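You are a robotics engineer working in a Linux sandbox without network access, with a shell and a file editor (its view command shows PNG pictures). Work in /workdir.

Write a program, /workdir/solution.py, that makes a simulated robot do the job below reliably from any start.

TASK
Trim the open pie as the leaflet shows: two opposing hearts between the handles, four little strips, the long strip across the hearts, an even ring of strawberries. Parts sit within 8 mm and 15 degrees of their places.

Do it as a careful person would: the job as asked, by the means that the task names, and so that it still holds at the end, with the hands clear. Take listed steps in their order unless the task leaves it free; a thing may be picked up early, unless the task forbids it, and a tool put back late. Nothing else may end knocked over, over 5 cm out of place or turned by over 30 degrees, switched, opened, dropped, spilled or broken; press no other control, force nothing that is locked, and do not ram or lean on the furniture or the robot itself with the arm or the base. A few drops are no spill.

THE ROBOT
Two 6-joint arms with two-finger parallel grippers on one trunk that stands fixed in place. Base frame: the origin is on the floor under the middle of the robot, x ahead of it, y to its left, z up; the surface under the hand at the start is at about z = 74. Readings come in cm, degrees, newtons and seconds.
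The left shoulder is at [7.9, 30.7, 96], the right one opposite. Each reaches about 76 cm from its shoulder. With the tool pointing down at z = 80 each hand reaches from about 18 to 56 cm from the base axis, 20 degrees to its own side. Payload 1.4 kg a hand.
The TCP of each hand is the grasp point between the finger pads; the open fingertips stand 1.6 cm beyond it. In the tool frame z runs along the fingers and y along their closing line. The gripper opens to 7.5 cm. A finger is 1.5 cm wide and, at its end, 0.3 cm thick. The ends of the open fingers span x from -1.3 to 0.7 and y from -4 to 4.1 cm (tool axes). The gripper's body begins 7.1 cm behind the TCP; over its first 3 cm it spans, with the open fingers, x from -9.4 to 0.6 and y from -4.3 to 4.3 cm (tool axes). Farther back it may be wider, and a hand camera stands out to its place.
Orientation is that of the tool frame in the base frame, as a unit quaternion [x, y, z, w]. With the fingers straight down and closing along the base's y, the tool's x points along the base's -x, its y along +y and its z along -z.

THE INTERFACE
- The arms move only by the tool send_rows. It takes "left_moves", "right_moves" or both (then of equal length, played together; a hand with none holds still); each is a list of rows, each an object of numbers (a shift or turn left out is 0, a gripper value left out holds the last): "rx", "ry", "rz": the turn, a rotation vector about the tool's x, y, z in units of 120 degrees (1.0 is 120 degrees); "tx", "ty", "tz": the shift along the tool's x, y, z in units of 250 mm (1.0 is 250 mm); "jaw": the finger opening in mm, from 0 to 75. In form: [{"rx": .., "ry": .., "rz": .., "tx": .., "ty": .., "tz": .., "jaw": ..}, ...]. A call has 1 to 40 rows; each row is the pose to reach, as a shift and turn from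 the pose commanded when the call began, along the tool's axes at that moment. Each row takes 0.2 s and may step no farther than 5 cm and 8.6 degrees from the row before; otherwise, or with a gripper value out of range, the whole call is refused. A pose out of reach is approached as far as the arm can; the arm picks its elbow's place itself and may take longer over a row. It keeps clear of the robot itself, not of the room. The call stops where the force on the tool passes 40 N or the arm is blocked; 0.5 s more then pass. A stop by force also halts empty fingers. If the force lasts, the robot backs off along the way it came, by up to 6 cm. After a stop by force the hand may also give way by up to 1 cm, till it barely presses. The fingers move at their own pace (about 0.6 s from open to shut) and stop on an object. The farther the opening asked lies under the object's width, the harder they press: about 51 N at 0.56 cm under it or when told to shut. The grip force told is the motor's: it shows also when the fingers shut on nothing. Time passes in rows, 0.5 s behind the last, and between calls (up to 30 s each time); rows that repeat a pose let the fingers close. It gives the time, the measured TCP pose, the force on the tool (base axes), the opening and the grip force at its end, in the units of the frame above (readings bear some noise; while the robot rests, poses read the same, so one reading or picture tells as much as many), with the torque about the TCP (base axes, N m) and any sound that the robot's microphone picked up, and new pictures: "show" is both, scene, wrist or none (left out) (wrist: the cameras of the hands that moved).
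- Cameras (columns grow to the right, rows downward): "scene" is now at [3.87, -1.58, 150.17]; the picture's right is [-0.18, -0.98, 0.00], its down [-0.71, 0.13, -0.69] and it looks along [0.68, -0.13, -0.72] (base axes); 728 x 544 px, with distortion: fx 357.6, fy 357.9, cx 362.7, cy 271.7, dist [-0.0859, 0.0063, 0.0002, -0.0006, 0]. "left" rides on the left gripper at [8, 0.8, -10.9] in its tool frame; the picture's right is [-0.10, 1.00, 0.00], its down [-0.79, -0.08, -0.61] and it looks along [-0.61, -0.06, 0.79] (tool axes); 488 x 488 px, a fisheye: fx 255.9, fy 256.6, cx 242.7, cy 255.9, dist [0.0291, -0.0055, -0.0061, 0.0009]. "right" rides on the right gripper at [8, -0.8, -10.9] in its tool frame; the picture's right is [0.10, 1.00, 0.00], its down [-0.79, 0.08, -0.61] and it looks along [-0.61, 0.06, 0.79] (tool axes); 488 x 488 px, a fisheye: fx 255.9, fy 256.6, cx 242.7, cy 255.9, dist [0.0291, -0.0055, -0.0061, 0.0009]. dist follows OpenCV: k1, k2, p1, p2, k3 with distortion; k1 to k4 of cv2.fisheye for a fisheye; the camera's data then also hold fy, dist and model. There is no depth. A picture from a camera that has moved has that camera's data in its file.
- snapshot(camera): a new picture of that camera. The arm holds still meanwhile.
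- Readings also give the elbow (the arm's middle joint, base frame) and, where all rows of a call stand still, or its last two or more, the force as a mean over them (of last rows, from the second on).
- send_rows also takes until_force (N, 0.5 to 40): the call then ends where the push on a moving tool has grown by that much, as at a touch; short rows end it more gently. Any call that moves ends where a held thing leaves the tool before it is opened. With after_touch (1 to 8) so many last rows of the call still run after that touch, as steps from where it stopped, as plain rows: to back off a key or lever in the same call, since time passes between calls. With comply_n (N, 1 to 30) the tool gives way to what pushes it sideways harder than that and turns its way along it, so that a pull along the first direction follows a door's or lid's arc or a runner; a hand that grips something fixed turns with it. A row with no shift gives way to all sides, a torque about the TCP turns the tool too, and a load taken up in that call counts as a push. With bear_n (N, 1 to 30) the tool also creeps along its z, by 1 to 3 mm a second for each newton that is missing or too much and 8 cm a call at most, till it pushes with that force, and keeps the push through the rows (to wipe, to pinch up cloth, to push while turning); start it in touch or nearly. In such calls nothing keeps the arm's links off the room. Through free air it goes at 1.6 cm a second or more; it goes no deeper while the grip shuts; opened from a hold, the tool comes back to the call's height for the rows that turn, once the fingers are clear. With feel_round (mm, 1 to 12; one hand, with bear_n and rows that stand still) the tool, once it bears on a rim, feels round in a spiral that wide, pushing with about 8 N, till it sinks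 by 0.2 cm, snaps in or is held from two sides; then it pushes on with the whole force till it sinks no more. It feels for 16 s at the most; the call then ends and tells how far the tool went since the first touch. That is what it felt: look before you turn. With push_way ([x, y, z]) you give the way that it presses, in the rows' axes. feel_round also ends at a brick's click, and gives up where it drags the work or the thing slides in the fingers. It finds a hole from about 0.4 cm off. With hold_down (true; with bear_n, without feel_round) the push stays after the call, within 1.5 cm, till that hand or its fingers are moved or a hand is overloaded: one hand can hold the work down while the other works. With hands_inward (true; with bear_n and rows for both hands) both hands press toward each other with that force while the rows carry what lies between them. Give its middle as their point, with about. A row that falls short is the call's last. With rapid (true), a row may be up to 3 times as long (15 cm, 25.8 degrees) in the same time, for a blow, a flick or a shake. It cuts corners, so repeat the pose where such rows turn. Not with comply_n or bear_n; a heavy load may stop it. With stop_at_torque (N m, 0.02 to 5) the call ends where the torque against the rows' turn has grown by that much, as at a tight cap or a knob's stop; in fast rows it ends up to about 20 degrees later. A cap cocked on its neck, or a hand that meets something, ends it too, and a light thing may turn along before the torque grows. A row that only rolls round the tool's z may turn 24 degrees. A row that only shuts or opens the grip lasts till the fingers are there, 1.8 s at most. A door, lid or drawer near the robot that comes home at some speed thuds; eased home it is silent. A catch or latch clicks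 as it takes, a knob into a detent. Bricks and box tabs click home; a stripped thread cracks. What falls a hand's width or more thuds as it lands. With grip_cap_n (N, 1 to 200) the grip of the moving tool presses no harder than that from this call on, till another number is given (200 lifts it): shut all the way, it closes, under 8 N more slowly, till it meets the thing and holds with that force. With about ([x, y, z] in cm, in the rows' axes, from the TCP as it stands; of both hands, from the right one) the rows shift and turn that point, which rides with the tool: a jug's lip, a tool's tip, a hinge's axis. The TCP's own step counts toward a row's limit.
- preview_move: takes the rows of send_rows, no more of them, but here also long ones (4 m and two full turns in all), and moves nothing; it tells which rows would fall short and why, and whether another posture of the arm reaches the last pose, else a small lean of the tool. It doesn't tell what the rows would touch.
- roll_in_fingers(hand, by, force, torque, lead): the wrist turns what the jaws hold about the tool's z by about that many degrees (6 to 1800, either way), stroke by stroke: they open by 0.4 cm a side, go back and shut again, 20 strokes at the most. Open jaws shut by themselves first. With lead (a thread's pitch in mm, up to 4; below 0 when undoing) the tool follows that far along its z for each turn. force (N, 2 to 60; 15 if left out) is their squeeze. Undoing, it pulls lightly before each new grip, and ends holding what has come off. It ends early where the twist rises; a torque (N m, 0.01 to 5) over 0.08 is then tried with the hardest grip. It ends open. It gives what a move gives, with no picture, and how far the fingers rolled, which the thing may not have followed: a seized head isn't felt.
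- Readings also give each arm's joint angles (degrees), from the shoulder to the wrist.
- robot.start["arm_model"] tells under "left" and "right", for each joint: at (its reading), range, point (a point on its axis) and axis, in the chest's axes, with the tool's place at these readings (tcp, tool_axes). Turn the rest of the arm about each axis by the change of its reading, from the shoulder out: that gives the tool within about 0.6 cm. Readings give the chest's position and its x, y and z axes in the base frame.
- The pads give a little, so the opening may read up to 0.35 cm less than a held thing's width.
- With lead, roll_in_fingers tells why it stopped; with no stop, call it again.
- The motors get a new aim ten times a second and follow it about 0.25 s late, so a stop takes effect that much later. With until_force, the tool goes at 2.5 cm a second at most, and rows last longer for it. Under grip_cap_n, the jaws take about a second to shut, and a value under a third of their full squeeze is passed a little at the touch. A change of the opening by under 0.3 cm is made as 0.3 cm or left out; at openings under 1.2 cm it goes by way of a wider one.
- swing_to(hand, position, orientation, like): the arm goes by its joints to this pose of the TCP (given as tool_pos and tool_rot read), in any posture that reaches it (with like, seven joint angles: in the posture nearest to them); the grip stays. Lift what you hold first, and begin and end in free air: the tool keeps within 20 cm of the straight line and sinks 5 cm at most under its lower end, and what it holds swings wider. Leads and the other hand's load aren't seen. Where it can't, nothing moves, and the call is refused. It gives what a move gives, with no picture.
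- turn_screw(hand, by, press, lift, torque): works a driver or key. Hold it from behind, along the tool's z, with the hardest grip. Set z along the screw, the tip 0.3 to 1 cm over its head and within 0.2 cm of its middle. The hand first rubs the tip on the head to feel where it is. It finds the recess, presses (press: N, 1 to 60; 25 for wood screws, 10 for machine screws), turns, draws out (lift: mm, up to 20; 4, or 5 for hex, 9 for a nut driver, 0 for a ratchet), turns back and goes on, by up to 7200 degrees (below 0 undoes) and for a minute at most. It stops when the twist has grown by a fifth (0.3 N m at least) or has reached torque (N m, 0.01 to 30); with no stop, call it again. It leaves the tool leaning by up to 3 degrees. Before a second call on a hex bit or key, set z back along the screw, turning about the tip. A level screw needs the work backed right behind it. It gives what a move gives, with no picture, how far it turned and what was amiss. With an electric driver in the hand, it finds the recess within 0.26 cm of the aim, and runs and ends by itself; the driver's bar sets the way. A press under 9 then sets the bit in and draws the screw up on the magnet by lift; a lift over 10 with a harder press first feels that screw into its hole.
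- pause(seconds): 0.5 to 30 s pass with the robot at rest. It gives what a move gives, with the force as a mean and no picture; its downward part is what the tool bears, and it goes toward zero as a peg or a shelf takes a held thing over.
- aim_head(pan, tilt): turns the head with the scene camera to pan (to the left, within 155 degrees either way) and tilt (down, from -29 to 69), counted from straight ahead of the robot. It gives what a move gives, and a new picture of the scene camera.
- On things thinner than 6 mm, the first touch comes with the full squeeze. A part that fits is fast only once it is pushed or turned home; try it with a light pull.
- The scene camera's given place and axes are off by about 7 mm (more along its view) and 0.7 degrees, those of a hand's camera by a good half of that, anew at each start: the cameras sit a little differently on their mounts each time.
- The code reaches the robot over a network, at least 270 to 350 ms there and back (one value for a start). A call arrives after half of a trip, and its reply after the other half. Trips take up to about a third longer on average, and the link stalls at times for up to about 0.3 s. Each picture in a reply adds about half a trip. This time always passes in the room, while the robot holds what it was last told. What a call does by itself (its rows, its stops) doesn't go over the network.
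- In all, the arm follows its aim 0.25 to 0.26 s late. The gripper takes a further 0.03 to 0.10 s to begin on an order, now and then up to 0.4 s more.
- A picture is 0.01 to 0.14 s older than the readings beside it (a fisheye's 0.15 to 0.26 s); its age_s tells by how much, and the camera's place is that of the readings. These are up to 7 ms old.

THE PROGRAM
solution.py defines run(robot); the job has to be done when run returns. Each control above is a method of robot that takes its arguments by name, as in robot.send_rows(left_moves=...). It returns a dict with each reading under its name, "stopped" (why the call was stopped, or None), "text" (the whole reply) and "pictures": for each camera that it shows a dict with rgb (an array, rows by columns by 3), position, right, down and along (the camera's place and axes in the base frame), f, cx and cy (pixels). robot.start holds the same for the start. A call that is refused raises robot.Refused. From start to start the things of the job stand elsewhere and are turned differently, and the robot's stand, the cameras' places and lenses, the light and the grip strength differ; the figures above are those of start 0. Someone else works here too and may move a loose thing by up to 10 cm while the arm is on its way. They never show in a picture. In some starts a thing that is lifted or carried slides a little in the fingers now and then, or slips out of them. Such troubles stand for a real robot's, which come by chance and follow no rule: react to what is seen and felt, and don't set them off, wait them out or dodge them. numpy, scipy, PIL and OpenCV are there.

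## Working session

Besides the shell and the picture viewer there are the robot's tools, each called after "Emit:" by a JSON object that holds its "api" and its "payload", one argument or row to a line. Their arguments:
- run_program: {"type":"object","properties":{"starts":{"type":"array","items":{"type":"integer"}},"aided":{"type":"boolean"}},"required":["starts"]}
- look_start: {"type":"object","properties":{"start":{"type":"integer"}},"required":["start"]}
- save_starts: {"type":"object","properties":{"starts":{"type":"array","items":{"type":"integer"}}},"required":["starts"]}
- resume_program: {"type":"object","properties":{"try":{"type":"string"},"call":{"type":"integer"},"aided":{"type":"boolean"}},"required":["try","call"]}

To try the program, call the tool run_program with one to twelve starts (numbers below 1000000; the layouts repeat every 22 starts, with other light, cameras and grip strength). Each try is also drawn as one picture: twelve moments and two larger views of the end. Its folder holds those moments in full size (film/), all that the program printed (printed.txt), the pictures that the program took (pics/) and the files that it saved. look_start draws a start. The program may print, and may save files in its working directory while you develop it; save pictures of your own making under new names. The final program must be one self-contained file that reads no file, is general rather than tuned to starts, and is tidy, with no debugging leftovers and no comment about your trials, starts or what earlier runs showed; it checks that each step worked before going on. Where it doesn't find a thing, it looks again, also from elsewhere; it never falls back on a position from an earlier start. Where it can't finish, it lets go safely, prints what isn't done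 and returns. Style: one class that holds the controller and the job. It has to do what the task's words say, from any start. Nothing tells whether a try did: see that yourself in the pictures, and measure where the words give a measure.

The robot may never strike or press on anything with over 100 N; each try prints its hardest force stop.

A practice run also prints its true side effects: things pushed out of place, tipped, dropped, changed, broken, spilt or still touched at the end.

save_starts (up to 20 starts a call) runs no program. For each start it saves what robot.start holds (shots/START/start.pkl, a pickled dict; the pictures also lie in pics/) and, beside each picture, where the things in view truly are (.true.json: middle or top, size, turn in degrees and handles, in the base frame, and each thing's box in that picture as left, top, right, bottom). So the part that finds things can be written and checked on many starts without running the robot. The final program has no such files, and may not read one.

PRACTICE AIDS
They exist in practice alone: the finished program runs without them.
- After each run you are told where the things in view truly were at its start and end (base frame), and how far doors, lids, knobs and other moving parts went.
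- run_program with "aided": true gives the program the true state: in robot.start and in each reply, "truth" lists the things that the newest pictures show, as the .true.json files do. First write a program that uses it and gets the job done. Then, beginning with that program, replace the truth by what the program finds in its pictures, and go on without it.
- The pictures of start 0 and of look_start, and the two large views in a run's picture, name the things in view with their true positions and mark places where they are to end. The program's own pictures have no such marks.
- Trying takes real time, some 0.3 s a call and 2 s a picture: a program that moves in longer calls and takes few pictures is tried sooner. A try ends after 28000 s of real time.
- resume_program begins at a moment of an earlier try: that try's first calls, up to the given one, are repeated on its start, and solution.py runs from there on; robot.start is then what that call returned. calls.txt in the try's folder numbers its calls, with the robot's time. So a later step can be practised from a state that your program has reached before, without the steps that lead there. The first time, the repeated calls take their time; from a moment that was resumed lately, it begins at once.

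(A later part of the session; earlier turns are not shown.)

```bash
cd /workdir; python3 -c "
import json,pickle,numpy as np
names=set()
for s in range(40):
    T={}
    for c in ['scene','left','right']:
        for t in json.load(open(f'shots/{s}/pics/000_{c}.true.json'))['things']:
            T[(t['name'],tuple(t['centre']))]=t
            names.add((t['name'],tuple(t['size']),tuple(sorted(t.keys()))))
    d=pickle.load(open(f'shots/{s}/start.pkl','rb'))
    if s in (0,22,1,23) or s<22:
        B=[t for t in T.values() if 'straw' in t['name']]
        print(s,len(T),'L',d['left_tool_pos'],'R',d['right_tool_pos'],'cam',d['pictures']['scene']['position'])
        print('   B',' '.join('(%.0f,%.0f,%.1f%s)'%(*t['centre'],' T%d'%t['tilt'] if t['tilt'] else '') for t in B))
        print('   P',' '.join('%s(%.0f,%.0f,%.1f,%d%s)'%(t['name'][:2],*t['centre'],t['yaw'],' T%d'%t['tilt'] if t['tilt'] else '') for t in T.values() if 'straw' not in t['name']))
for n in sorted(names): print(n)
"
```

```text
0 16 L [29.54, 41.07, 97.34] R [21.88, -50.94, 97.3] cam [  3.87  -1.58 150.17]
   B (69,-54,75.7) (37,-33,75.7) (73,-48,75.7) (49,-51,76.5) (29,-33,75.7) (49,-64,75.7) (55,-43,76.5) (72,-61,75.7) (36,-21,75.7)
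   P th(55,26,75.2,99) th(51,17,75.2,-90) li(44,29,75.2,-12) li(44,24,75.2,-4) li(42,21,75.2,-34) li(42,15,75.2,-4) lo(45,10,75.2,-6)
1 16 L [28.33, 43.34, 101.04] R [24.01, -49.14, 97.29] cam [  2.11  -2.4  148.3 ]
   B (49,-30,75.2 T106) (69,-55,75.7) (37,-34,75.7) (74,-34,75.7) (42,-33,75.7) (38,-26,75.7) (52,-44,76.5) (39,-48,75.7) (69,-36,75.2 T106)
   P th(54,28,75.2,-75) th(55,22,75.2,-158) li(45,25,75.2,-137) li(47,22,75.2,27) li(49,18,75.2,19) li(50,14,75.2,-122) lo(56,10,75.2,25)
2 16 L [33.98, 19.96, 97.42] R [28.08, -43.36, 97.13] cam [  2.74   0.92 148.59]
   B (70,-24,75.7) (58,-17,76.5) (44,-8,75.7) (40,-28,75.7) (72,-18,75.7) (58,-48,75.7) (43,-39,75.7) (33,-22,75.7) (50,-17,76.5)
   P th(55,43,75.2,-112) th(51,36,75.2,-98) li(46,48,75.2,-20) li(45,44,75.2,-12) li(43,39,75.2,-20) li(42,35,75.2,-12) lo(44,29,75.2,-14)
3 16 L [31.89, 10.52, 97.45] R [24.31, -48.7, 99.62] cam [  2.75  -0.94 148.59]
   B (52,-44,76.5) (72,-40,75.7) (64,-40,76.5) (72,-30,75.7) (28,-30,75.7) (50,-51,75.7) (39,-47,75.7) (61,-34,76.5) (36,-38,75.7)
   P th(58,35,75.2,-117) th(55,28,75.2,-101) li(50,41,75.2,-23) li(49,36,75.2,-15) li(47,32,75.2,-23) li(46,27,75.2,-15) lo(46,21,75.2,133)
4 16 L [29.57, 41.09, 97.31] R [22.06, -50.83, 97.35] cam [  2.61  -2.91 149.02]
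   B (51,-57,76.5) (71,-38,75.7) (44,-52,75.2 T106) (38,-65,75.7) (59,-49,76.5) (77,-40,75.7) (44,-20,75.7) (64,-64,75.7) (37,-46,75.7)
   P th(63,26,75.2,-111) th(62,16,75.2,71) li(55,30,75.2,-17) li(54,25,75.2,-9) li(53,21,75.2,-17) li(52,16,75.2,-9) lo(55,10,75.2,-11)
5 16 L [27.2, -0.22, 97.65] R [29.75, -35.98, 97.4] cam [  1.96  -3.85 148.81]
   B (55,-70,76.5) (64,-60,75.7) (26,-46,75.7) (44,-79,75.7) (65,-77,75.7) (73,-51,75.7) (25,-59,75.7) (56,-61,76.5) (38,-39,75.7)
   P th(49,8,75.2,11) th(45,-1,75.2,46) li(39,12,75.2,-13) li(39,7,75.2,-5) li(38,2,75.2,-13) li(37,-2,75.2,-5) lo(39,-9,75.2,-13)
6 16 L [26.21, 46.82, 97.25] R [26.48, -45.93, 101.35] cam [  3.4   -0.44 149.3 ]
   B (54,-53,75.7) (30,-38,75.7) (32,-18,75.7) (52,-42,76.5) (77,-32,75.7) (78,-27,75.7) (65,-28,76.5) (40,-20,75.7) (71,-36,75.7)
   P th(57,38,75.2,-157) th(58,28,75.2,-87) li(51,40,75.2,-9) li(50,35,75.2,-1) li(48,32,75.2,0) li(49,26,75.2,-1) lo(53,21,75.2,-3)
7 16 L [29.67, 41.26, 100.76] R [35.27, -30.86, 97.47] cam [  1.88  -1.36 147.84]
   B (67,-52,75.7) (78,-38,75.7) (32,-53,75.7) (74,-29,75.7) (41,-52,75.7) (58,-61,75.7) (58,-30,76.5) (49,-50,76.5) (54,-36,76.5)
   P th(57,30,75.2,-47) th(54,23,75.2,-88) li(47,34,75.2,-10) li(46,30,75.2,-2) li(45,25,75.2,141) li(45,20,75.2,-2) lo(48,15,75.2,-4)
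8 16 L [27.27, -2.07, 97.65] R [16.08, -54.4, 99.67] cam [  1.35  -4.7  148.78]
   B (35,-45,75.7) (34,-81,75.7) (55,-54,76.5) (27,-60,75.7) (28,-35,75.7) (61,-59,75.7) (54,-74,76.5) (29,-66,75.7) (39,-58,76.5)
   P th(44,3,75.2,-124) th(40,-5,75.2,-108) li(38,10,75.2,-103) li(35,5,75.2,-22) li(33,0,75.2,-30) li(31,-4,75.2,-22) lo(32,-10,75.2,-24)
9 16 L [28.81, 42.39, 97.28] R [23.17, -49.56, 100.21] cam [  2.64  -1.43 148.56]
   B (52,-46,76.5) (41,-40,75.7) (38,-21,75.7) (71,-55,75.7) (79,-40,75.7) (41,-30,75.7) (61,-56,76.5) (38,-58,75.7) (44,-52,75.2 T106)
   P th(62,25,75.2,-44) th(61,16,75.2,-79) li(52,26,75.2,-1) li(52,21,75.2,7) li(52,17,75.2,-1) li(52,12,75.2,7) lo(56,7,75.2,5)
10 16 L [26.25, 46.51, 97.22] R [26.42, -46.16, 97.26] cam [  2.39  -1.66 148.36]
   B (76,-52,75.7) (60,-60,75.7) (78,-35,75.7) (44,-40,75.7) (44,-47,75.7) (50,-6,75.7) (66,-32,76.5) (39,-21,75.7) (47,-14,75.7)
   P th(55,30,75.2,-78) th(58,22,75.2,-62) li(45,31,75.2,-54) li(46,25,75.2,-75) li(50,21,75.2,16) li(51,16,75.2,24) lo(56,13,75.2,22)
11 16 L [31.01, 12.26, 97.5] R [24.99, -47.89, 97.22] cam [  2.38  -1.72 148.36]
   B (39,-43,75.7) (77,-26,75.7) (55,-35,76.5) (70,-52,75.2 T106) (67,-32,76.5) (56,-26,76.5) (47,-41,75.7) (79,-32,75.7) (59,-53,75.7)
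   P th(55,36,75.2,-93) th(56,28,75.2,-77) li(46,38,75.2,1) li(46,33,75.2,9) li(47,28,75.2,1) li(47,24,75.2,9) lo(51,19,75.2,7)
12 16 L [26.35, 7.34, 97.5] R [24.65, -48.69, 97.29] cam [  2.78  -0.98 148.63]
   B (69,-48,76.5) (66,-56,75.2 T106) (40,-19,75.7) (67,-25,75.7) (59,-28,76.5) (35,-51,75.7) (64,-44,76.5) (49,-54,75.2 T106) (44,-46,75.7)
   P th(52,34,75.2,-122) th(49,26,75.2,-106) li(48,40,75.2,-60) li(44,35,75.2,-20) li(42,31,75.2,-28) li(40,26,75.2,-20) lo(41,20,75.2,-22)
13 16 L [30.59, 13.47, 101.11] R [27.35, -45.14, 97.23] cam [  2.92  -0.55 148.74]
   B (34,-21,75.7) (65,-53,75.7) (60,-42,76.5) (41,-38,75.7) (46,5,75.7) (47,-30,75.7) (72,-26,76.5) (68,-33,76.5) (48,-3,75.7)
   P th(58,40,75.2,-94) th(58,32,75.2,-78) li(49,42,75.2,0) li(49,37,75.2,8) li(49,32,75.2,0) li(50,28,75.2,8) lo(54,23,75.2,6)
14 16 L [27.54, 44.31, 97.27] R [24.78, -48.09, 100.38] cam [  1.85  -0.25 147.7 ]
   B (44,-39,75.2 T106) (43,11,75.7) (62,-46,76.5) (74,-25,75.7) (52,-45,76.5) (34,-22,75.7) (70,-44,75.7) (42,-25,75.7) (39,-46,75.7)
   P th(61,35,75.2,-97) th(62,26,75.2,-81) li(53,37,75.2,-3) li(53,32,75.2,5) li(52,27,75.2,-19) li(53,23,75.2,5) lo(57,18,75.2,3)
15 16 L [28.07, 43.4, 99.21] R [34.22, -24.49, 99.69] cam [  2.76  -0.91 148.59]
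   B (71,-38,75.7) (52,-35,76.5) (69,-48,75.7) (69,-29,75.7) (42,-55,75.7) (40,-26,75.7) (32,-26,75.7) (40,-39,75.7) (56,-55,75.7)
   P th(53,37,75.2,49) th(56,28,75.2,-51) li(45,34,75.2,84) li(46,29,75.2,35) li(48,25,75.2,27) li(53,20,75.2,-163) lo(56,18,75.2,33)
16 16 L [28.74, 42.29, 97.16] R [23.08, -49.57, 97.36] cam [  2.43  -1.63 148.4 ]
   B (75,-52,75.2 T106) (75,-44,75.2 T106) (35,-27,75.7) (66,-50,76.5) (51,-53,75.9 T12) (72,-33,75.2 T106) (36,-54,75.7) (69,-57,76.5) (62,-44,76.5)
   P th(51,25,75.2,-91) th(53,15,75.2,-17) li(42,26,75.2,3) li(42,22,75.2,11) li(43,17,75.2,3) li(44,12,75.2,11) lo(48,8,75.2,9)
17 16 L [26.26, 7.97, 101.57] R [23.68, -49.08, 97.3] cam [  2.85  -1.04 148.71]
   B (38,-19,75.7) (30,-30,75.7) (48,-51,76.5) (50,-39,76.5) (64,-52,76.5) (58,-43,76.5) (74,-26,75.7) (69,-28,75.7) (72,-40,75.7)
   P th(55,35,75.2,143) th(57,26,75.2,176) li(48,34,75.2,-155) li(46,30,75.2,8) li(47,26,75.2,0) li(48,22,75.2,-115) lo(51,16,75.2,6)
18 16 L [27.26, 45.06, 102.19] R [33.71, -20.6, 97.44] cam [  3.84  -1.49 150.1 ]
   B (44,-14,75.7) (56,-17,75.2 T106) (38,-26,75.7) (50,-30,76.5) (71,-33,75.7) (44,-40,75.7) (63,-44,76.5) (61,-22,76.5) (57,-50,75.7)
   P th(61,38,75.2,-124) th(62,29,75.2,-87) li(54,41,75.2,-9) li(54,36,75.2,-1) li(53,31,75.2,-9) li(53,27,75.2,-1) lo(56,21,75.2,-3)
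19 16 L [30.99, 12.11, 97.48] R [26.33, -46.45, 97.23] cam [  2.95  -0.52 148.77]
   B (29,-37,75.7) (66,-50,75.7) (50,-28,76.5) (44,-41,75.2 T106) (29,-30,75.7) (63,-27,76.5) (64,-42,76.5) (69,-34,75.7) (75,-28,75.7)
   P th(53,35,75.2,-111) th(50,25,75.2,-21) li(44,38,75.2,-16) li(44,34,75.2,-9) li(43,30,75.2,-17) li(42,25,75.2,-9) lo(45,20,75.2,-11)
20 16 L [27.44, 1.45, 97.61] R [20.77, -51.28, 102.24] cam [  2.92  -1.16 148.82]
   B (34,-42,75.7) (35,-21,75.7) (56,-51,76.5) (52,-63,75.7) (44,-31,75.7) (71,-36,75.7) (43,-47,75.7) (60,-62,75.2 T106) (44,-55,75.2 T106)
   P th(51,23,75.2,-104) th(50,14,75.2,-88) li(43,26,75.2,-10) li(42,21,75.2,-2) li(42,17,75.2,-10) li(42,12,75.2,-2) lo(45,7,75.2,-4)
21 16 L [31.45, 10.62, 97.53] R [34.04, -20.15, 97.47] cam [  3.2   -0.7  148.64]
   B (60,-58,75.7) (43,-26,75.7) (73,-27,75.7) (68,-32,75.7) (62,-42,76.5) (42,-21,75.7) (41,-32,75.7) (55,-40,76.5) (60,-48,76.5)
   P th(52,35,75.2,-77) th(58,26,75.2,48) li(43,35,75.2,17) li(45,30,75.2,25) li(47,26,75.2,17) li(48,21,75.2,25) lo(54,18,75.2,23)
22 16 L [29.47, 41.06, 97.36] R [21.85, -50.84, 97.31] cam [  3.04  -3.35 149.75]
   B (69,-54,75.7) (37,-33,75.7) (73,-48,75.7) (49,-51,76.5) (29,-33,75.7) (49,-64,75.7) (55,-43,76.5) (72,-61,75.7) (36,-21,75.7)
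   P th(55,26,75.2,99) th(51,17,75.2,-90) li(44,29,75.2,-12) li(44,24,75.2,-4) li(42,21,75.2,-34) li(42,15,75.2,-4) lo(45,10,75.2,-6)
23 16 L [26.76, 5.0, 97.57] R [32.19, -22.75, 97.48] cam [  2.99  -1.26 148.91]
   B (49,-30,75.2 T106) (69,-55,75.7) (37,-34,75.7) (74,-34,75.7) (42,-33,75.7) (38,-26,75.7) (52,-44,76.5) (39,-48,75.7) (44,-40,75.7)
   P th(54,28,75.2,-75) th(55,22,75.2,-158) li(45,25,75.2,-137) li(47,22,75.2,27) li(49,18,75.2,19) li(50,14,75.2,-122) lo(56,10,75.2,25)
('hulled strawberry', (2.8, 2.8, 3.4), ('box', 'centre', 'foot_top_z', 'name', 'size', 'tilt', 'yaw'))
('hulled strawberry', (2.8, 2.8, 3.4), ('centre', 'foot_top_z', 'name', 'size', 'tilt', 'yaw'))
('little pastry strip', (3.6, 1.4, 0.8), ('box', 'centre', 'foot_top_z', 'name', 'size', 'tilt', 'yaw'))
('little pastry strip', (3.6, 1.4, 0.8), ('centre', 'foot_top_z', 'name', 'size', 'tilt', 'yaw'))
('long pastry strip', (11.6, 1.1, 0.8), ('box', 'centre', 'foot_top_z', 'name', 'size', 'tilt', 'yaw'))
('long pastry strip', (11.6, 1.1, 0.8), ('centre', 'foot_top_z', 'name', 'size', 'tilt', 'yaw'))
('thick pastry heart', (5.0, 4.2, 0.8), ('box', 'centre', 'foot_top_z', 'name', 'size', 'tilt', 'yaw'))
('thick pastry heart', (5.0, 4.2, 0.8), ('centre', 'foot_top_z', 'name', 'size', 'tilt', 'yaw'))
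```

```bash
mkdir -p /workdir/dev; cd /workdir; cat > dev/lib.py <<'EOF'
import numpy as np, cv2, pickle, json
from scipy.spatial.transform import Rotation as Rot
def load(s): return pickle.load(open(f'/workdir/shots/{s}/start.pkl','rb'))
def truth(s):
    T={}
    for c in ['scene','left','right']:
        for t in json.load(open(f'/workdir/shots/{s}/pics/000_{c}.true.json'))['things']:
            T[(t['name'],tuple(t['centre']))]=t
    return list(T.values())
def camR(p): 
    R=np.array([p['right'],p['down'],p['along']],float).T
    u,_,v=np.linalg.svd(R); return u@v
def K(p): return np.array([[p['f'],0,p['cx']],[0,p['fy'],p['cy']],[0,0,1.]])
def rays_c(p,uv):
    uv=np.asarray(uv,float).reshape(-1,2)
    if p['model']=='fisheye':
        x=(uv[:,0]-p['cx'])/p['f']; y=(uv[:,1]-p['cy'])/p['fy']
        r=np.hypot(x,y)+1e-12; k=p['dist']; t=r.copy()
        for _ in range(8):
            t2=t*t; t=r/(1+t2*(k[0]+t2*(k[1]+t2*(k[2]+t2*k[3]))))
        return np.c_[np.sin(t)*x/r,np.sin(t)*y/r,np.cos(t)]
    n=cv2.undistortPoints(uv.reshape(-1,1,2),K(p),np.asarray(p['dist'],float)).reshape(-1,2)
    d=np.c_[n,np.ones(len(n))]; return d/np.linalg.norm(d,axis=1,keepdims=True)
def proj_c(p,X):
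    X=np.asarray(X,float).reshape(-1,3)
    if p['model']=='fisheye':
        r=np.hypot(X[:,0],X[:,1])+1e-12; t=np.arctan2(r,X[:,2]); k=p['dist']; t2=t*t
        td=t*(1+t2*(k[0]+t2*(k[1]+t2*(k[2]+t2*k[3]))))
        return np.c_[p['cx']+p['f']*td*X[:,0]/r,p['cy']+p['fy']*td*X[:,1]/r]
    x=X[:,0]/X[:,2]; y=X[:,1]/X[:,2]; k1,k2,p1,p2,k3=p['dist']; r2=x*x+y*y
    g=1+r2*(k1+r2*(k2+r2*k3))
    return np.c_[p['cx']+p['f']*(x*g+2*p1*x*y+p2*(r2+2*x*x)),p['cy']+p['fy']*(y*g+p1*(r2+2*y*y)+2*p2*x*y)]
def proj(p,X): return proj_c(p,(np.asarray(X,float).reshape(-1,3)-p['position'])@camR(p))
def onplane(p,uv,z):
    d=rays_c(p,uv)@camR(p).T; o=np.asarray(p['position'],float)
    return o+d*((z-o[2])/d[:,2])[:,None]
class Arm:
    def __init__(s,st,hand):
        m=st['arm_model'][hand]; idx=[0,1,3,4,5,6]
        s.at=np.array(m['at'])[idx]; s.rng=np.array(m['range'])[idx]
        s.pt=np.array(m['point'])[idx]+[0,0,96]; s.ax=np.array(m['axis'])[idx]; s.ax/=np.linalg.norm(s.ax,axis=1,keepdims=True)
        s.tcp=np.array(m['tcp'])+[0,0,96]; s.R0=np.array(m['tool_axes']).T
    def fk(s,q,full=False):
        R=np.eye(3); t=np.zeros(3); P=[];A=[]
        for i in range(6):
            P.append(R@s.pt[i]+t);A.append(R@s.ax[i])
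            Ri=cv2.Rodrigues(s.ax[i]*np.radians(q[i]-s.at[i]))[0]
            t=t+R@(s.pt[i]-Ri@s.pt[i]); R=R@Ri
        if full: return R@s.tcp+t,R@s.R0,np.array(P),np.array(A)
        return R@s.tcp+t,R@s.R0
    def ik(s,p,R,q0=None,n=60):
        q=np.array(s.at if q0 is None else q0,float)
        for _ in range(n):
            x,Rq,P,A=s.fk(q,True)
            e=np.r_[p-x,15*cv2.Rodrigues(R@Rq.T)[0].ravel()]
            if np.linalg.norm(e)<0.01: break
            J=np.vstack([np.cross(A,x-P).T,15*A.T])
            dq=np.degrees(np.linalg.solve(J.T@J+0.3*np.eye(6),J.T@e))
            dq*=min(1,20/np.abs(dq).max())
            q=np.clip(q+dq,s.rng[:,0],s.rng[:,1])
        return q,np.linalg.norm(e)
def toolR(az,tilt,roll=0):
    return (Rot.from_euler('z',az,degrees=True)*Rot.from_euler('y',180-tilt,degrees=True)*Rot.from_euler('z',roll,degrees=True)).as_matrix()
EOF
cat > dev/a1.py <<'EOF'
from lib import *
from scipy import ndimage as ni
st=load(0); a=Arm(st,'right')
print(toolR(0,30).round(2))
for z in (75.5,79,85,90):
  for r in (20,30,40,45,50,55,58,60,62,64,66,68,70,72,74):
    ok=[]
    for tilt in range(-30,91,2):
        q,e=a.ik(np.array([6+r,-30,z]),toolR(0,tilt),[0,40,90,40,90,0])
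        if e<0.05: ok.append((tilt,q.round()))
    print(z,r,(ok[0][0],ok[0][1],ok[-1][0]) if ok else None)
for s in range(22):
    p=load(s)['pictures']['scene']; im=p['rgb'].astype(float)
    m=(im[...,0]>2.2*im[...,1])&(im[...,0]>30)
    m=ni.binary_opening(m,iterations=8); l,n=ni.label(m)
    out=[]
    for i in range(1,n+1):
        ys,xs=np.nonzero(l==i)
        if len(xs)>2500:
            X=onplane(p,np.c_[xs,ys],77.5); c=(X.max(0)+X.min(0))/2
            out.append((c[:2].round(1),(X.max(0)-X.min(0))[:2].round(1),'dL %.0f dR %.0f'%(np.hypot(c[0]-6,c[1]-30),np.hypot(c[0]-6,c[1]+30))))
    print(s,min(out,key=lambda o:o[0][1]) if out else None)
EOF
cd dev; python3 a1.py
```

```text
[[-0.87  0.    0.5 ]
 [ 0.    1.    0.  ]
 [-0.5   0.   -0.87]]
75.5 20 (-30, array([  0.,  46., 112.,  53.,  90.,   0.]), 32)
75.5 30 (-30, array([ 0., 61., 77., 71., 90.,  0.]), 58)
75.5 40 (-20, array([ 0., 77., 39., 84., 90.,  0.]), 68)
75.5 45 (-10, array([ 0., 84., 20., 86., 90.,  0.]), 72)
75.5 50 (2, array([ 0., 86., 14., 78., 90.,  0.]), 78)
75.5 55 (14, array([ 0., 84., 18., 65., 90.,  0.]), 84)
75.5 58 (22, array([ 0., 79., 29., 50., 90.,  0.]), 90)
75.5 60 (26, array([ 0., 83., 22., 50., 90.,  0.]), 90)
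75.5 62 (32, array([ 0., 79., 31., 38., 90.,  0.]), 90)
75.5 64 (36, array([ 0., 84., 23., 37., 90.,  0.]), 90)
75.5 66 (42, array([ 0., 82., 29., 27., 90.,  0.]), 90)
75.5 68 (48, array([ 0., 83., 30., 19., 90.,  0.]), 90)
75.5 70 (54, array([ 0., 86., 28., 12., 90.,  0.]), 90)
75.5 72 (60, array([ 0., 93., 17.,  9., 90.,  0.]), 90)
75.5 74 (70, array([ 0., 96., 19., -6., 90.,  0.]), 90)
79 20 (-30, array([  0.,  40., 112.,  58.,  90.,   0.]), 36)
79 30 (-30, array([ 0., 57., 77., 76., 90.,  0.]), 62)
79 40 (-18, array([ 0., 70., 44., 84., 90.,  0.]), 72)
79 45 (-8, array([ 0., 75., 30., 83., 90.,  0.]), 76)
79 50 (4, array([ 0., 75., 28., 73., 90.,  0.]), 82)
79 55 (16, array([ 0., 74., 30., 60., 90.,  0.]), 88)
79 58 (22, array([ 0., 79., 20., 59., 90.,  0.]), 90)
79 60 (28, array([ 0., 74., 32., 46., 90.,  0.]), 90)
79 62 (32, array([ 0., 78., 26., 44., 90.,  0.]), 90)
79 64 (36, array([ 0., 84., 14., 46., 90.,  0.]), 90)
79 66 (42, array([ 0., 80., 26., 32., 90.,  0.]), 90)
79 68 (48, array([ 0., 80., 30., 23., 90.,  0.]), 90)
79 70 (54, array([ 0., 82., 29., 15., 90.,  0.]), 90)
79 72 (60, array([ 0., 86., 24.,  9., 90.,  0.]), 90)
79 74 (68, array([ 0., 91., 21.,  0., 90.,  0.]), 90)
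85 20 (-30, array([  0.,  31., 109.,  70.,  90.,   0.]), 48)
85 30 (-30, array([ 0., 50., 75., 85., 90.,  0.]), 64)
85 40 (-14, array([ 0., 60., 48., 86., 90.,  0.]), 78)
85 45 (-4, array([ 0., 65., 36., 83., 90.,  0.]), 82)
85 50 (6, array([ 0., 74., 16., 84., 90.,  0.]), 86)
85 55 (18, array([ 0., 71., 22., 69., 90.,  0.]), 90)
85 58 (26, array([ 0., 67., 32., 55., 90.,  0.]), 90)
85 60 (30, array([ 0., 69., 28., 52., 90.,  0.]), 90)
85 62 (34, array([ 0., 73., 22., 51., 90.,  0.]), 90)
85 64 (40, array([ 0., 69., 32., 38., 90.,  0.]), 90)
85 66 (44, array([ 0., 74., 26., 36., 90.,  0.]), 90)
85 68 (50, array([ 0., 73., 31., 26., 90.,  0.]), 90)
85 70 (54, array([ 0., 80., 19., 27., 90.,  0.]), 90)
85 72 (60, array([ 0., 83., 17., 20., 90.,  0.]), 90)
85 74 (68, array([ 0., 83., 24.,  5., 90.,  0.]), 90)
90 20 (-30, array([  0.,  25., 105.,  80.,  90.,   0.]), 64)
90 30 (-24, array([ 0., 41., 76., 87., 90.,  0.]), 72)
90 40 (-8, array([ 0., 51., 52., 85., 90.,  0.]), 86)
90 45 (0, array([ 0., 59., 35., 86., 90.,  0.]), 88)
90 50 (10, array([ 0., 66., 19., 84., 90.,  0.]), 90)
90 55 (22, array([ 0., 63., 26., 68., 90.,  0.]), 90)
90 58 (28, array([ 0., 68., 19., 65., 90.,  0.]), 90)
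90 60 (34, array([ 0., 62., 33., 51., 90.,  0.]), 90)
90 62 (38, array([ 0., 64., 30., 48., 90.,  0.]), 90)
90 64 (42, array([ 0., 68., 25., 45., 90.,  0.]), 90)
90 66 (46, array([ 0., 74., 14., 46., 90.,  0.]), 90)
90 68 (52, array([ 0., 69., 28., 31., 90.,  0.]), 90)
90 70 (58, array([ 0., 70., 31., 21., 90.,  0.]), 90)
90 72 (62, array([ 0., 80., 14., 24., 90.,  0.]), 90)
90 74 (70, array([ 0., 77., 26.,  7., 90.,  0.]), 90)
0 (array([ 62.4, -15.4]), array([22.1, 22.3]), 'dL 72 dR 58')
1 (array([ 61.8, -15.8]), array([22.2, 22.6]), 'dL 72 dR 58')
2 (array([63.2,  5.1]), array([22.1, 22.4]), 'dL 62 dR 67')
3 (array([60.9, -6.6]), array([21.8, 22.3]), 'dL 66 dR 60')
4 (array([ 62.2, -14.1]), array([22.3, 22.5]), 'dL 71 dR 58')
5 (array([ 56.5, -29.6]), array([21.8, 21.6]), 'dL 78 dR 50')
6 (array([62.6, -5.6]), array([21.7, 22.2]), 'dL 67 dR 62')
7 (array([ 62.8, -10.5]), array([21.8, 22. ]), 'dL 70 dR 60')
8 (array([ 51.9, -35.1]), array([22.1, 21.6]), 'dL 80 dR 46')
9 (array([ 62.3, -15. ]), array([22.2, 22.3]), 'dL 72 dR 58')
10 (array([ 67.3, -11.4]), array([22. , 22.3]), 'dL 74 dR 64')
11 (array([66.4, -4.1]), array([21.7, 21.9]), 'dL 69 dR 66')
12 (array([64.8, -5. ]), array([22.4, 22. ]), 'dL 68 dR 64')
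13 (array([66.4, -1.3]), array([21.6, 22.2]), 'dL 68 dR 67')
14 (array([62.2, -4.3]), array([22. , 22.4]), 'dL 66 dR 62')
15 (array([62.9, -5.2]), array([22. , 22.2]), 'dL 67 dR 62')
16 (array([ 62.5, -14.6]), array([21.3, 21.6]), 'dL 72 dR 59')
17 (array([63.3, -5.3]), array([22.1, 22.1]), 'dL 67 dR 62')
18 (array([60.2,  1. ]), array([21.3, 21.7]), 'dL 62 dR 62')
19 (array([62.9, -5.3]), array([21.7, 22.1]), 'dL 67 dR 62')
20 (array([ 62. , -15.7]), array([21.8, 22.3]), 'dL 72 dR 58')
21 (array([62.8, -6.2]), array([21.4, 21.7]), 'dL 67 dR 62')
```

```bash
cd /workdir/dev; python3 -c "
from lib import *
p=load(8)['pictures']['scene']
print(onplane(p,[[197,228],[336,168]],74))
for z in (90,95,100): print(onplane(p,[[144,111],[303,62]],z))
"
cat > /workdir/solution.py <<'EOF'
import numpy as np
from scipy.spatial.transform import Rotation as Rot
def toolR(az,tilt,roll=0):
    return (Rot.from_euler('z',az,degrees=True)*Rot.from_euler('y',180-tilt,degrees=True)*Rot.from_euler('z',roll,degrees=True))
def run(robot):
    print([m for m in dir(robot) if not m.startswith('_')])
    for p,az,t in [([55,-40,98],0,55),([62,-44,94],0,65),([64,-46,88],0,70),([64,-36,94],0,65),([64,-36,88],0,70)]:
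        try:
            r=robot.swing_to(hand='right',position=p,orientation=list(toolR(az,t).as_quat()))
            print(p,az,t,r['text'])
        except robot.Refused as e: print('ref',e)
        r=robot.snapshot(camera='right')
        print(r.keys(), r['text'])
    r=robot.snapshot(camera='scene')
    r=robot.preview_move(right_moves=[dict(tz=0.1),dict(tz=0.3),dict(tz=0.6)])
    print(r)
EOF
```

```text
[[ 79.69257161 -10.24722769  74.        ]
 [ 75.57310879 -53.20488042  74.        ]]
[[115.07716004 -14.84952036  90.        ]
 [108.34837145 -64.89933968  90.        ]]
[[105.4031927  -13.98617225  95.        ]
 [ 99.2467747  -59.77860647  95.        ]]
[[ 95.72922536 -13.12282414 100.        ]
 [ 90.14517794 -54.65787325 100.        ]]
```

Emit:
{"api": "run_program", "payload": {
  "starts": [8],
  "aided": true
}}

```text
start 8: the program ran to its end; ended at 10 s after 12 calls; force stops 0; side effects: none; picture: runs/004_start8/film.png
truly, at the start (base frame, cm): thick pastry heart middle [43.6, 2.8, 75.2], turned -124.0 degrees; thick pastry heart middle [39.9, -4.7, 75.2], turned -108.0 degrees; little pastry strip middle [37.6, 9.9, 75.2], turned -103.0 degrees; little pastry strip middle [34.8, 4.6, 75.2], turned -22.0 degrees; little pastry strip middle [32.8, 0.4, 75.2], turned -30.0 degrees; little pastry strip middle [30.7, -3.8, 75.2], turned -22.0 degrees; long pastry strip middle [31.8, -9.9, 75.2], turned -24.0 degrees; hulled strawberry middle [34.7, -44.8, 75.7], turned 77.0 degrees; hulled strawberry middle [33.6, -80.8, 75.7], turned 85.0 degrees; hulled strawberry middle [55.4, -54.4, 76.5], turned -61.0 degrees; hulled strawberry middle [26.7, -59.6, 75.7], turned -106.0 degrees; hulled strawberry middle [28.2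, -34.6, 75.7], turned 51.0 degrees; hulled strawberry middle [61.2, -58.8, 75.7], turned 133.0 degrees; hulled strawberry middle [53.6, -74.5, 76.5], turned -28.0 degrees; hulled strawberry middle [28.8, -66.3, 75.7], turned 119.0 degrees; hulled strawberry middle [39.2, -57.8, 76.5], turned -96.0 degrees
truly, at the end (base frame, cm): thick pastry heart middle [43.6, 2.8, 75.2], turned -124.0 degrees; thick pastry heart middle [39.9, -4.7, 75.2], turned -108.0 degrees; little pastry strip middle [37.6, 9.9, 75.2], turned -103.0 degrees; little pastry strip middle [34.8, 4.6, 75.2], turned -22.0 degrees; little pastry strip middle [32.8, 0.4, 75.2], turned -30.0 degrees; little pastry strip middle [30.7, -3.8, 75.2], turned -22.0 degrees; long pastry strip middle [31.8, -9.9, 75.2], turned -24.0 degrees; hulled strawberry middle [34.7, -44.8, 75.7], turned 77.0 degrees; hulled strawberry middle [33.6, -80.8, 75.7], turned 85.0 degrees; hulled strawberry middle [55.4, -54.4, 76.5], turned -61.0 degrees; hulled strawberry middle [26.7, -59.6, 75.7], turned -106.0 degrees; hulled strawberry middle [28.2, -34.6, 75.7], turned 51.0 degrees; hulled strawberry middle [61.2, -58.8, 75.7], turned 133.0 degrees; hulled strawberry middle [53.6, -74.5, 76.5], turned -28.0 degrees; hulled strawberry middle [28.8, -66.3, 75.7], turned 119.0 degrees; hulled strawberry middle [39.2, -57.8, 76.5], turned -96.0 degrees
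s: [[1.0, 0.0, 0.0], [0.0, 1.0, 0.0], [0.0, 0.0, 1.0]]
head pan, tilt: [-38.3, 55.8]
dict_keys(['stopped', 'text', 'taken', 'truth', 'pictures']) taken
{'stopped': None, 'text': 'every row is in reach', 'every row is in reach': '', 'truth': [{'name': 'thick pastry heart', 'centre': [43.6, 2.8, 75.2], 'size': [5.0, 4.2, 0.8], 'yaw': -124.0, 'tilt': 0, 'foot_top_z': [74.8, 75.6]}, {'name': 'thick pastry heart', 'centre': [39.9, -4.7, 75.2], 'size': [5.0, 4.2, 0.8], 'yaw': -108.0, 'tilt': 0, 'foot_top_z': [74.8, 75.6]}, {'name': 'little pastry strip', 'centre': [37.6, 9.9, 75.2], 'size': [3.6, 1.4, 0.8], 'yaw': -103.0, 'tilt': 0, 'foot_top_z': [74.8, 75.6]}, {'name': 'little pastry strip', 'centre': [34.8, 4.6, 75.2], 'size': [3.6, 1.4, 0.8], 'yaw': -22.0, 'tilt': 0, 'foot_top_z': [74.8, 75.6]}, {'name': 'little pastry strip', 'centre': [32.8, 0.4, 75.2], 'size': [3.6, 1.4, 0.8], 'yaw': -30.0, 'tilt': 0, 'foot_top_z': [74.8, 75.6]}, {'name': 'little pastry strip', 'centre': [30.7, -3.8, 75.2], 'size': [3.6, 1.4, 0.8], 'yaw': -22.0, 'tilt': 0, 'foot_top_z': [74.8, 75.6]}, {'name': 'long pastry strip', 'centre': [31.8, -9.9, 75.2], 'size': [11.6, 1.1, 0.8], 'yaw': -24.0, 'tilt': 0, 'foot_top_z': [74.8, 75.6]}, {'name': 'hulled strawberry', 'centre': [34.7, -44.8, 75.7], 'size': [2.8, 2.8, 3.4], 'yaw': 77.0, 'tilt': 0, 'foot_top_z': [74.0, 77.4]}, {'name': 'hulled strawberry', 'centre': [33.6, -80.8, 75.7], 'size': [2.8, 2.8, 3.4], 'yaw': 85.0, 'tilt': 0, 'foot_top_z': [74.0, 77.4]}, {'name': 'hulled strawberry', 'centre': [55.4, -54.4, 76.5], 'size': [2.8, 2.8, 3.4], 'yaw': -61.0, 'tilt': 0, 'foot_top_z': [74.8, 78.2]}, {'name': 'hulled strawberry', 'centre': [26.7, -59.6, 75.7], 'size': [2.8, 2.8, 3.4], 'yaw': -106.0, 'tilt': 0, 'foot_top_z': [74.0, 77.4]}, {'name': 'hulled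 strawberry', 'centre': [28.2, -34.6, 75.7], 'size': [2.8, 2.8, 3.4], 'yaw': 51.0, 'tilt': 0, 'foot_top_z': [74.0, 77.4]}, {'name': 'hulled strawberry', 'centre': [61.2, -58.8, 75.7], 'size': [2.8, 2.8, 3.4], 'yaw': 133.0, 'tilt': 0, 'foot_top_z': [74.0, 77.4]}, {'name': 'hulled strawberry', 'centre': [53.6, -74.5, 76.5], 'size': [2.8, 2.8, 3.4], 'yaw': -28.0, 'tilt': 0, 'foot_top_z': [74.8, 78.2]}, {'name': 'hulled strawberry', 'centre': [28.8, -66.3, 75.7], 'size': [2.8, 2.8, 3.4], 'yaw': 119.0, 'tilt': 0, 'foot_top_z': [74.0, 77.4]}, {'name': 'hulled strawberry', 'centre': [39.2, -57.8, 76.5], 'size': [2.8, 2.8, 3.4], 'yaw': -96.0, 'tilt': 0, 'foot_top_z': [74.8, 78.2]}], 'pictures': {}}
```

```bash
cd /workdir/runs/004_start8; ls . pics film; head -c 2600 printed.txt; cat calls.txt | cut -c1-200
```

```text
.:
calls.txt
film
film.png
pics
printed.txt
solution.py

film:
00_0s.png
01_0s.png
02_5s.png
03_5s.png
04_5s.png
05_5s.png
06_9s.png
07_9s.png
08_9s.png
09_9s.png
10_10s.png
11_10s.png

pics:
000_left.json
000_left.png
000_right.json
000_right.png
000_scene.json
000_scene.png
002_right.json
002_right.png
004_right.json
004_right.png
006_right.json
006_right.png
009_right.json
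009_right.png
011_right.json
011_right.png
012_scene.json
012_scene.png
['Refused', 'start']
[55, -40, 98] 0 55 t: 1.4
left_tool_pos: [27.3, -2.04, 97.66]
left_tool_rot: [0.003, 1.0, -0.002, 0.004]
left_ft_force: [0.7, -0.4, -0.2]
left_wrist_torque: [0.02, 0.03, 0.04]
left_gripper_width: 7.5
left_grip_force: 0.0
left_joint angles: [51.4, 31.8, 0.0, 64.5, 83.3, 90.2, 51.0]
left_elbow: [15.9, 17.6, 118.4]
right_tool_pos: [55.18, -39.98, 99.08]
right_tool_rot: [-0.003, 0.882, -0.007, 0.472]
right_ft_force: [-2.5, 2.1, -0.1]
right_wrist_torque: [0.0, -0.02, 0.05]
right_gripper_width: 7.5
right_grip_force: 0.1
right_joint angles: [-14.4, 13.8, 0.0, 102.4, 8.2, 78.6, -8.8]
right_elbow: [14.1, -32.1, 121.6]
chest position: [0.0, 0.01, 96.01]
chest axes: [[1.0, 0.0001, 0.0], [-0.0001, 1.0, 0.0], [0.0, 0.0, 1.0]]
head pan, tilt: [-38.3, 55.8]
dict_keys(['stopped', 'text', 'taken', 'truth', 'pictures']) taken
[62, -44, 94] 0 65 t: 3.1
left_tool_pos: [27.29, -2.05, 97.65]
left_tool_rot: [0.004, 1.0, -0.002, 0.003]
left_ft_force: [-0.8, 1.0, -1.5]
left_wrist_torque: [0.0, -0.03, -0.05]
left_gripper_width: 7.5
left_grip_force: 0.0
left_joint angles: [51.4, 31.8, 0.0, 64.5, 83.3, 90.2, 51.0]
left_elbow: [15.9, 17.6, 118.4]
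right_tool_pos: [61.56, -43.82, 93.82]
right_tool_rot: [-0.002, 0.847, -0.003, 0.531]
right_ft_force: [-6.9, 2.6, -1.3]
right_wrist_torque: [-0.04, 0.05, -0.04]
right_gripper_width: 7.5
right_grip_force: 0.1
right_joint angles: [-17.9, 29.8, 0.0, 98.6, -11.6, 74.1, -8.4]
right_elbow: [20.41, -34.72, 118.9]
chest position: [0.0, -0.0, 96.01]
chest axes: [[1.0, 0.0, 0.0], [0.0, 1.0, 0.0], [0.0, 0.0, 1.0]]
head pan, tilt: [-38.3, 55.8]
dict_keys(['stopped', 'text', 'taken', 'truth', 'pictures']) taken
[64, -46, 88] 0 70 t: 4.8
left_tool_pos: [27.28, -2.05, 97.65]
left_tool_rot: [0.004, 1.0, -0.002, 0.003]
left_ft_force: [-2.1, 0.6, -0.6]
left_wrist_torque: [-0.01, -0.01, 0.0]
left_gripper_width: 7.5
left_grip_force: 0.1
left_joint angles: [51.4, 31.8, 0.0, 64.5, 83.3, 90.2, 51.0]
left_elbow: [15.9, 17.6, 118.4]
right_tool_pos: [64.15, -45.98, 88.61]
right_tool_rot: [-0.004, 0.817, -0.007, 0.577]
right_ft_force: [-0.1, -0.7, 2.9]
right_wrist_torque: [-0.05, 0.09, -0.07]
right_gripper_width: 7.5
right_grip_force: 0.0
right_joint angles: [-19.8, 41.3, 0.0, 98.6, -29.2, 71.8, -7.7]
right_elbow: [24.3, -36.6, 115.81]
chest position: [0.0, -0.0, 96.01]
chest axes: [[1.0, 0.0, 0.0], [0.0, 1.0, 0.0], [0.0, 0.0, 1.0]]
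head pan, tilt: [-38.3, 55.8]
dict_keys(['stopped', 'text', 'taken', 'truth', 'pictures']) taken
[64, -36, 94] 0 65 t: 6.5
left_tool_pos: [27.32, -2.04, 97.67]
left_tool_rot: [0.003, 1.0, -0.002, 0.004]
left_ft_force:1 1.4 s swing_to
2 1.8 s snapshot
3 3.1 s swing_to
4 3.5 s snapshot
5 4.8 s swing_to
6 5.1 s snapshot
7 6.5 s swing_to
8 6.8 s snapshot
9 8.2 s swing_to
10 8.6 s snapshot
11 9.0 s snapshot
12 9.5 s preview_move
```

View /workdir/runs/004_start8/film.png

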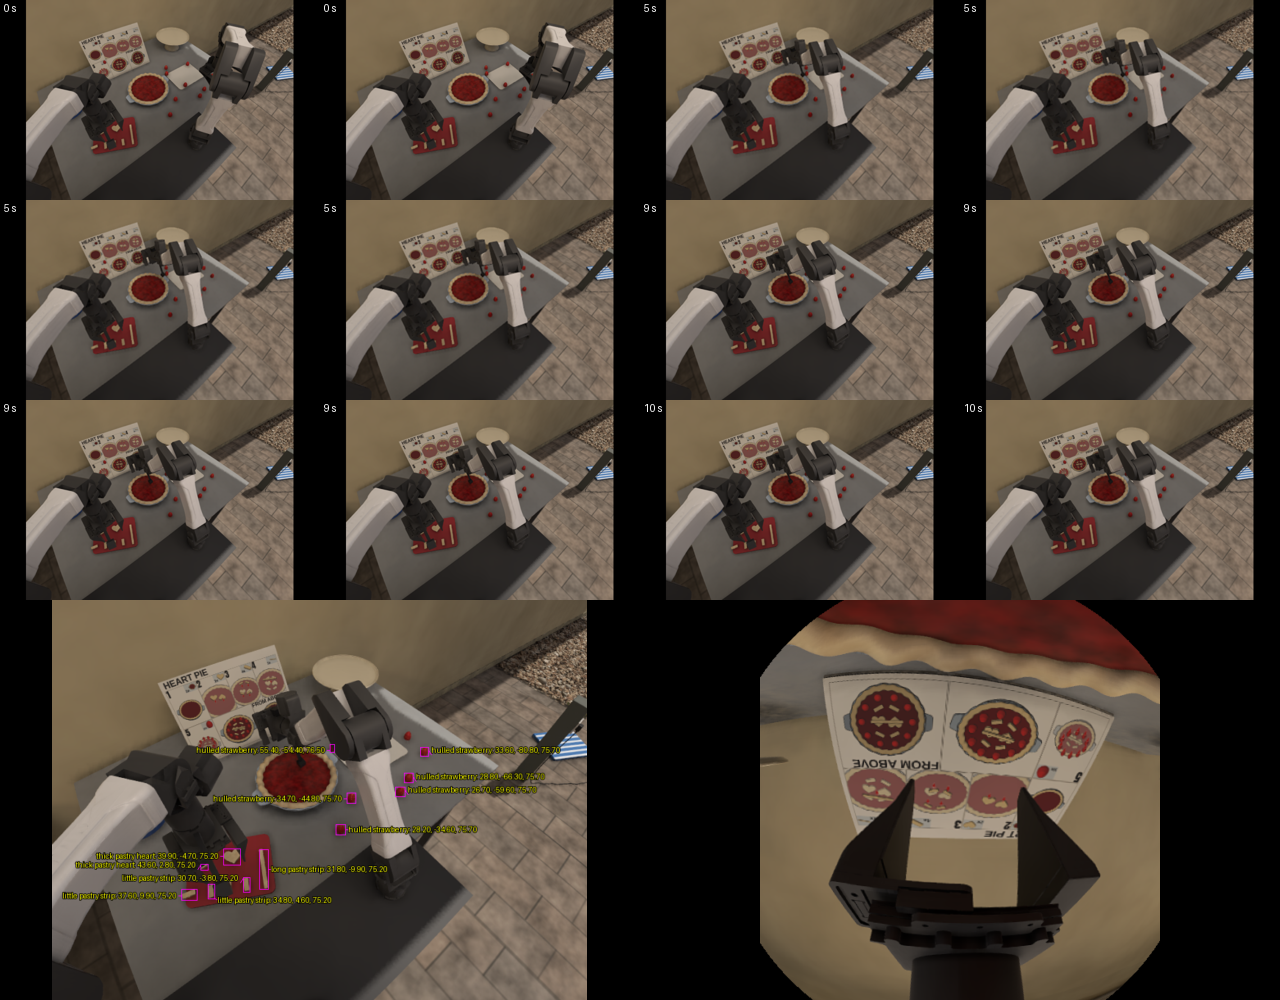

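```bash
cd /workdir/runs/004_start8/pics; python3 -c "
import cv2,numpy as np
ims=[cv2.imread(f'{i:03d}_right.png')[::-1,::-1] for i in (2,4,6,9,11)]
ims.append(ims[0]*0)
cv2.imwrite('/workdir/tmp/a.png',np.vstack([np.hstack(ims[:3]),np.hstack(ims[3:])]))
"
```

```text
(no output)
```

View /workdir/tmp/a.png

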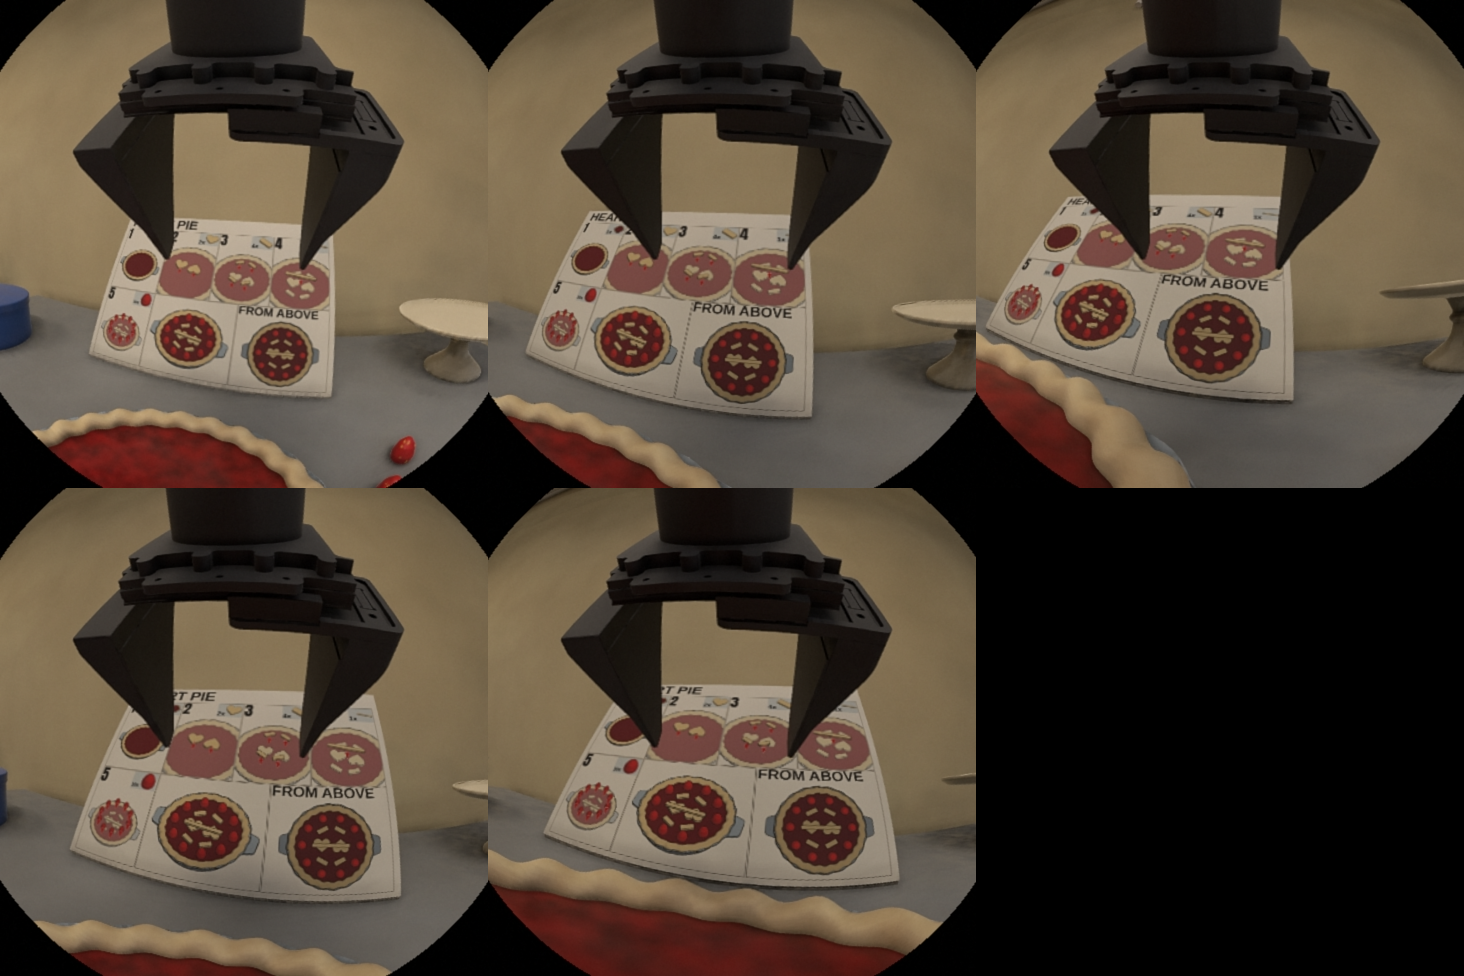

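```bash
cd /workdir/dev; cat >> lib.py <<'EOF'
def pic(path):
    p=json.load(open(path.replace('.png','.json'))); p['rgb']=cv2.imread(path)[:,:,::-1].copy()
    for k in ('position','right','down','along','dist'): p[k]=np.array(p[k],float)
    return p
def save(name,im): cv2.imwrite('/workdir/tmp/'+name+'.png',np.clip(im,0,255).astype(np.uint8)[...,::-1] if im.ndim==3 else np.clip(im,0,255).astype(np.uint8))
EOF
cat > a2.py <<'EOF'
from lib import *
from scipy.optimize import least_squares
# corners TL,TR,BR,BL in flipped pictures
C={9:[(120,205),(373,207),(401,408),(70,364)],4:[(103,212),(310,214),(323,417),(37,357)]}
p=pic('/workdir/runs/004_start8/pics/009_right.png')
uv=487-np.array(C[9],float)
def corners(x):
    R=Rot.from_euler('zy',[0,0]).as_matrix()
    R=(Rot.from_euler('z',x[3])*Rot.from_euler('y',x[4])).as_matrix()
    w,h=x[5],x[6]
    L=np.array([[0,w/2,h],[0,-w/2,h],[0,-w/2,0],[0,w/2,0]])
    return L@R.T+[x[0],x[1],74.2]
ps=load(8)['pictures']['scene']
def f(x): 
    X=corners(x); return np.r_[0.3*(proj(p,X)-uv).ravel(),(proj(ps,X[:3])-[[144,111],[303,62],[336,168]]).ravel()]
r=least_squares(f,[77,-32,0,0,0.4,42,30]); print(r.x,np.degrees(r.x[3:5]),r.fun.round(1)); print(corners(r.x))
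EOF
python3 a2.py
```

```text
[ 7.77876727e+01 -3.22058613e+01  1.27487602e+03 -8.00435968e-02
  3.83438676e-01  4.17049957e+01  3.01307209e+01] [-4.58616027 21.96941783] [-3.3  0.1 -0.5 -2.4  3.4 -5.8  0.  -3.1 -0.6  2.4  2.3 -3.3 -1.7 -1.2]
[[ 90.69116221 -12.32143707 102.14273858]
 [ 87.35650786 -53.8929026  102.14273858]
 [ 76.12034551 -52.99159404  74.2       ]
 [ 79.45499986 -11.42012851  74.2       ]]
```

```bash
cat > /workdir/solution.py <<'EOF'
import numpy as np
from scipy.spatial.transform import Rotation as Rot
def toolR(az,tilt,roll=0):
    return (Rot.from_euler('z',az,degrees=True)*Rot.from_euler('y',180-tilt,degrees=True)*Rot.from_euler('z',roll,degrees=True))
def run(robot):
    for p,az,t in [([60,-40,98],0,65),([72,-45,92],-8,78),([76,-45,92],-8,85),([76,-44,90],-8,82),([76,-46,91],-10,84),([77,-33,91],-2,84),([77,-20,92],8,84),([77,-24,103],4,90),([77,-36,103],-4,90),([76,-46,103],-8,90)]:
        try:
            r=robot.swing_to(hand='right',position=p,orientation=list(toolR(az,t).as_quat()))
            print(p,az,t,r['right_tool_pos'])
        except robot.Refused as e: print('ref',e)
        r=robot.pause(seconds=0.5)
        r=robot.snapshot(camera='right')
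EOF
```

```text
(no output)
```

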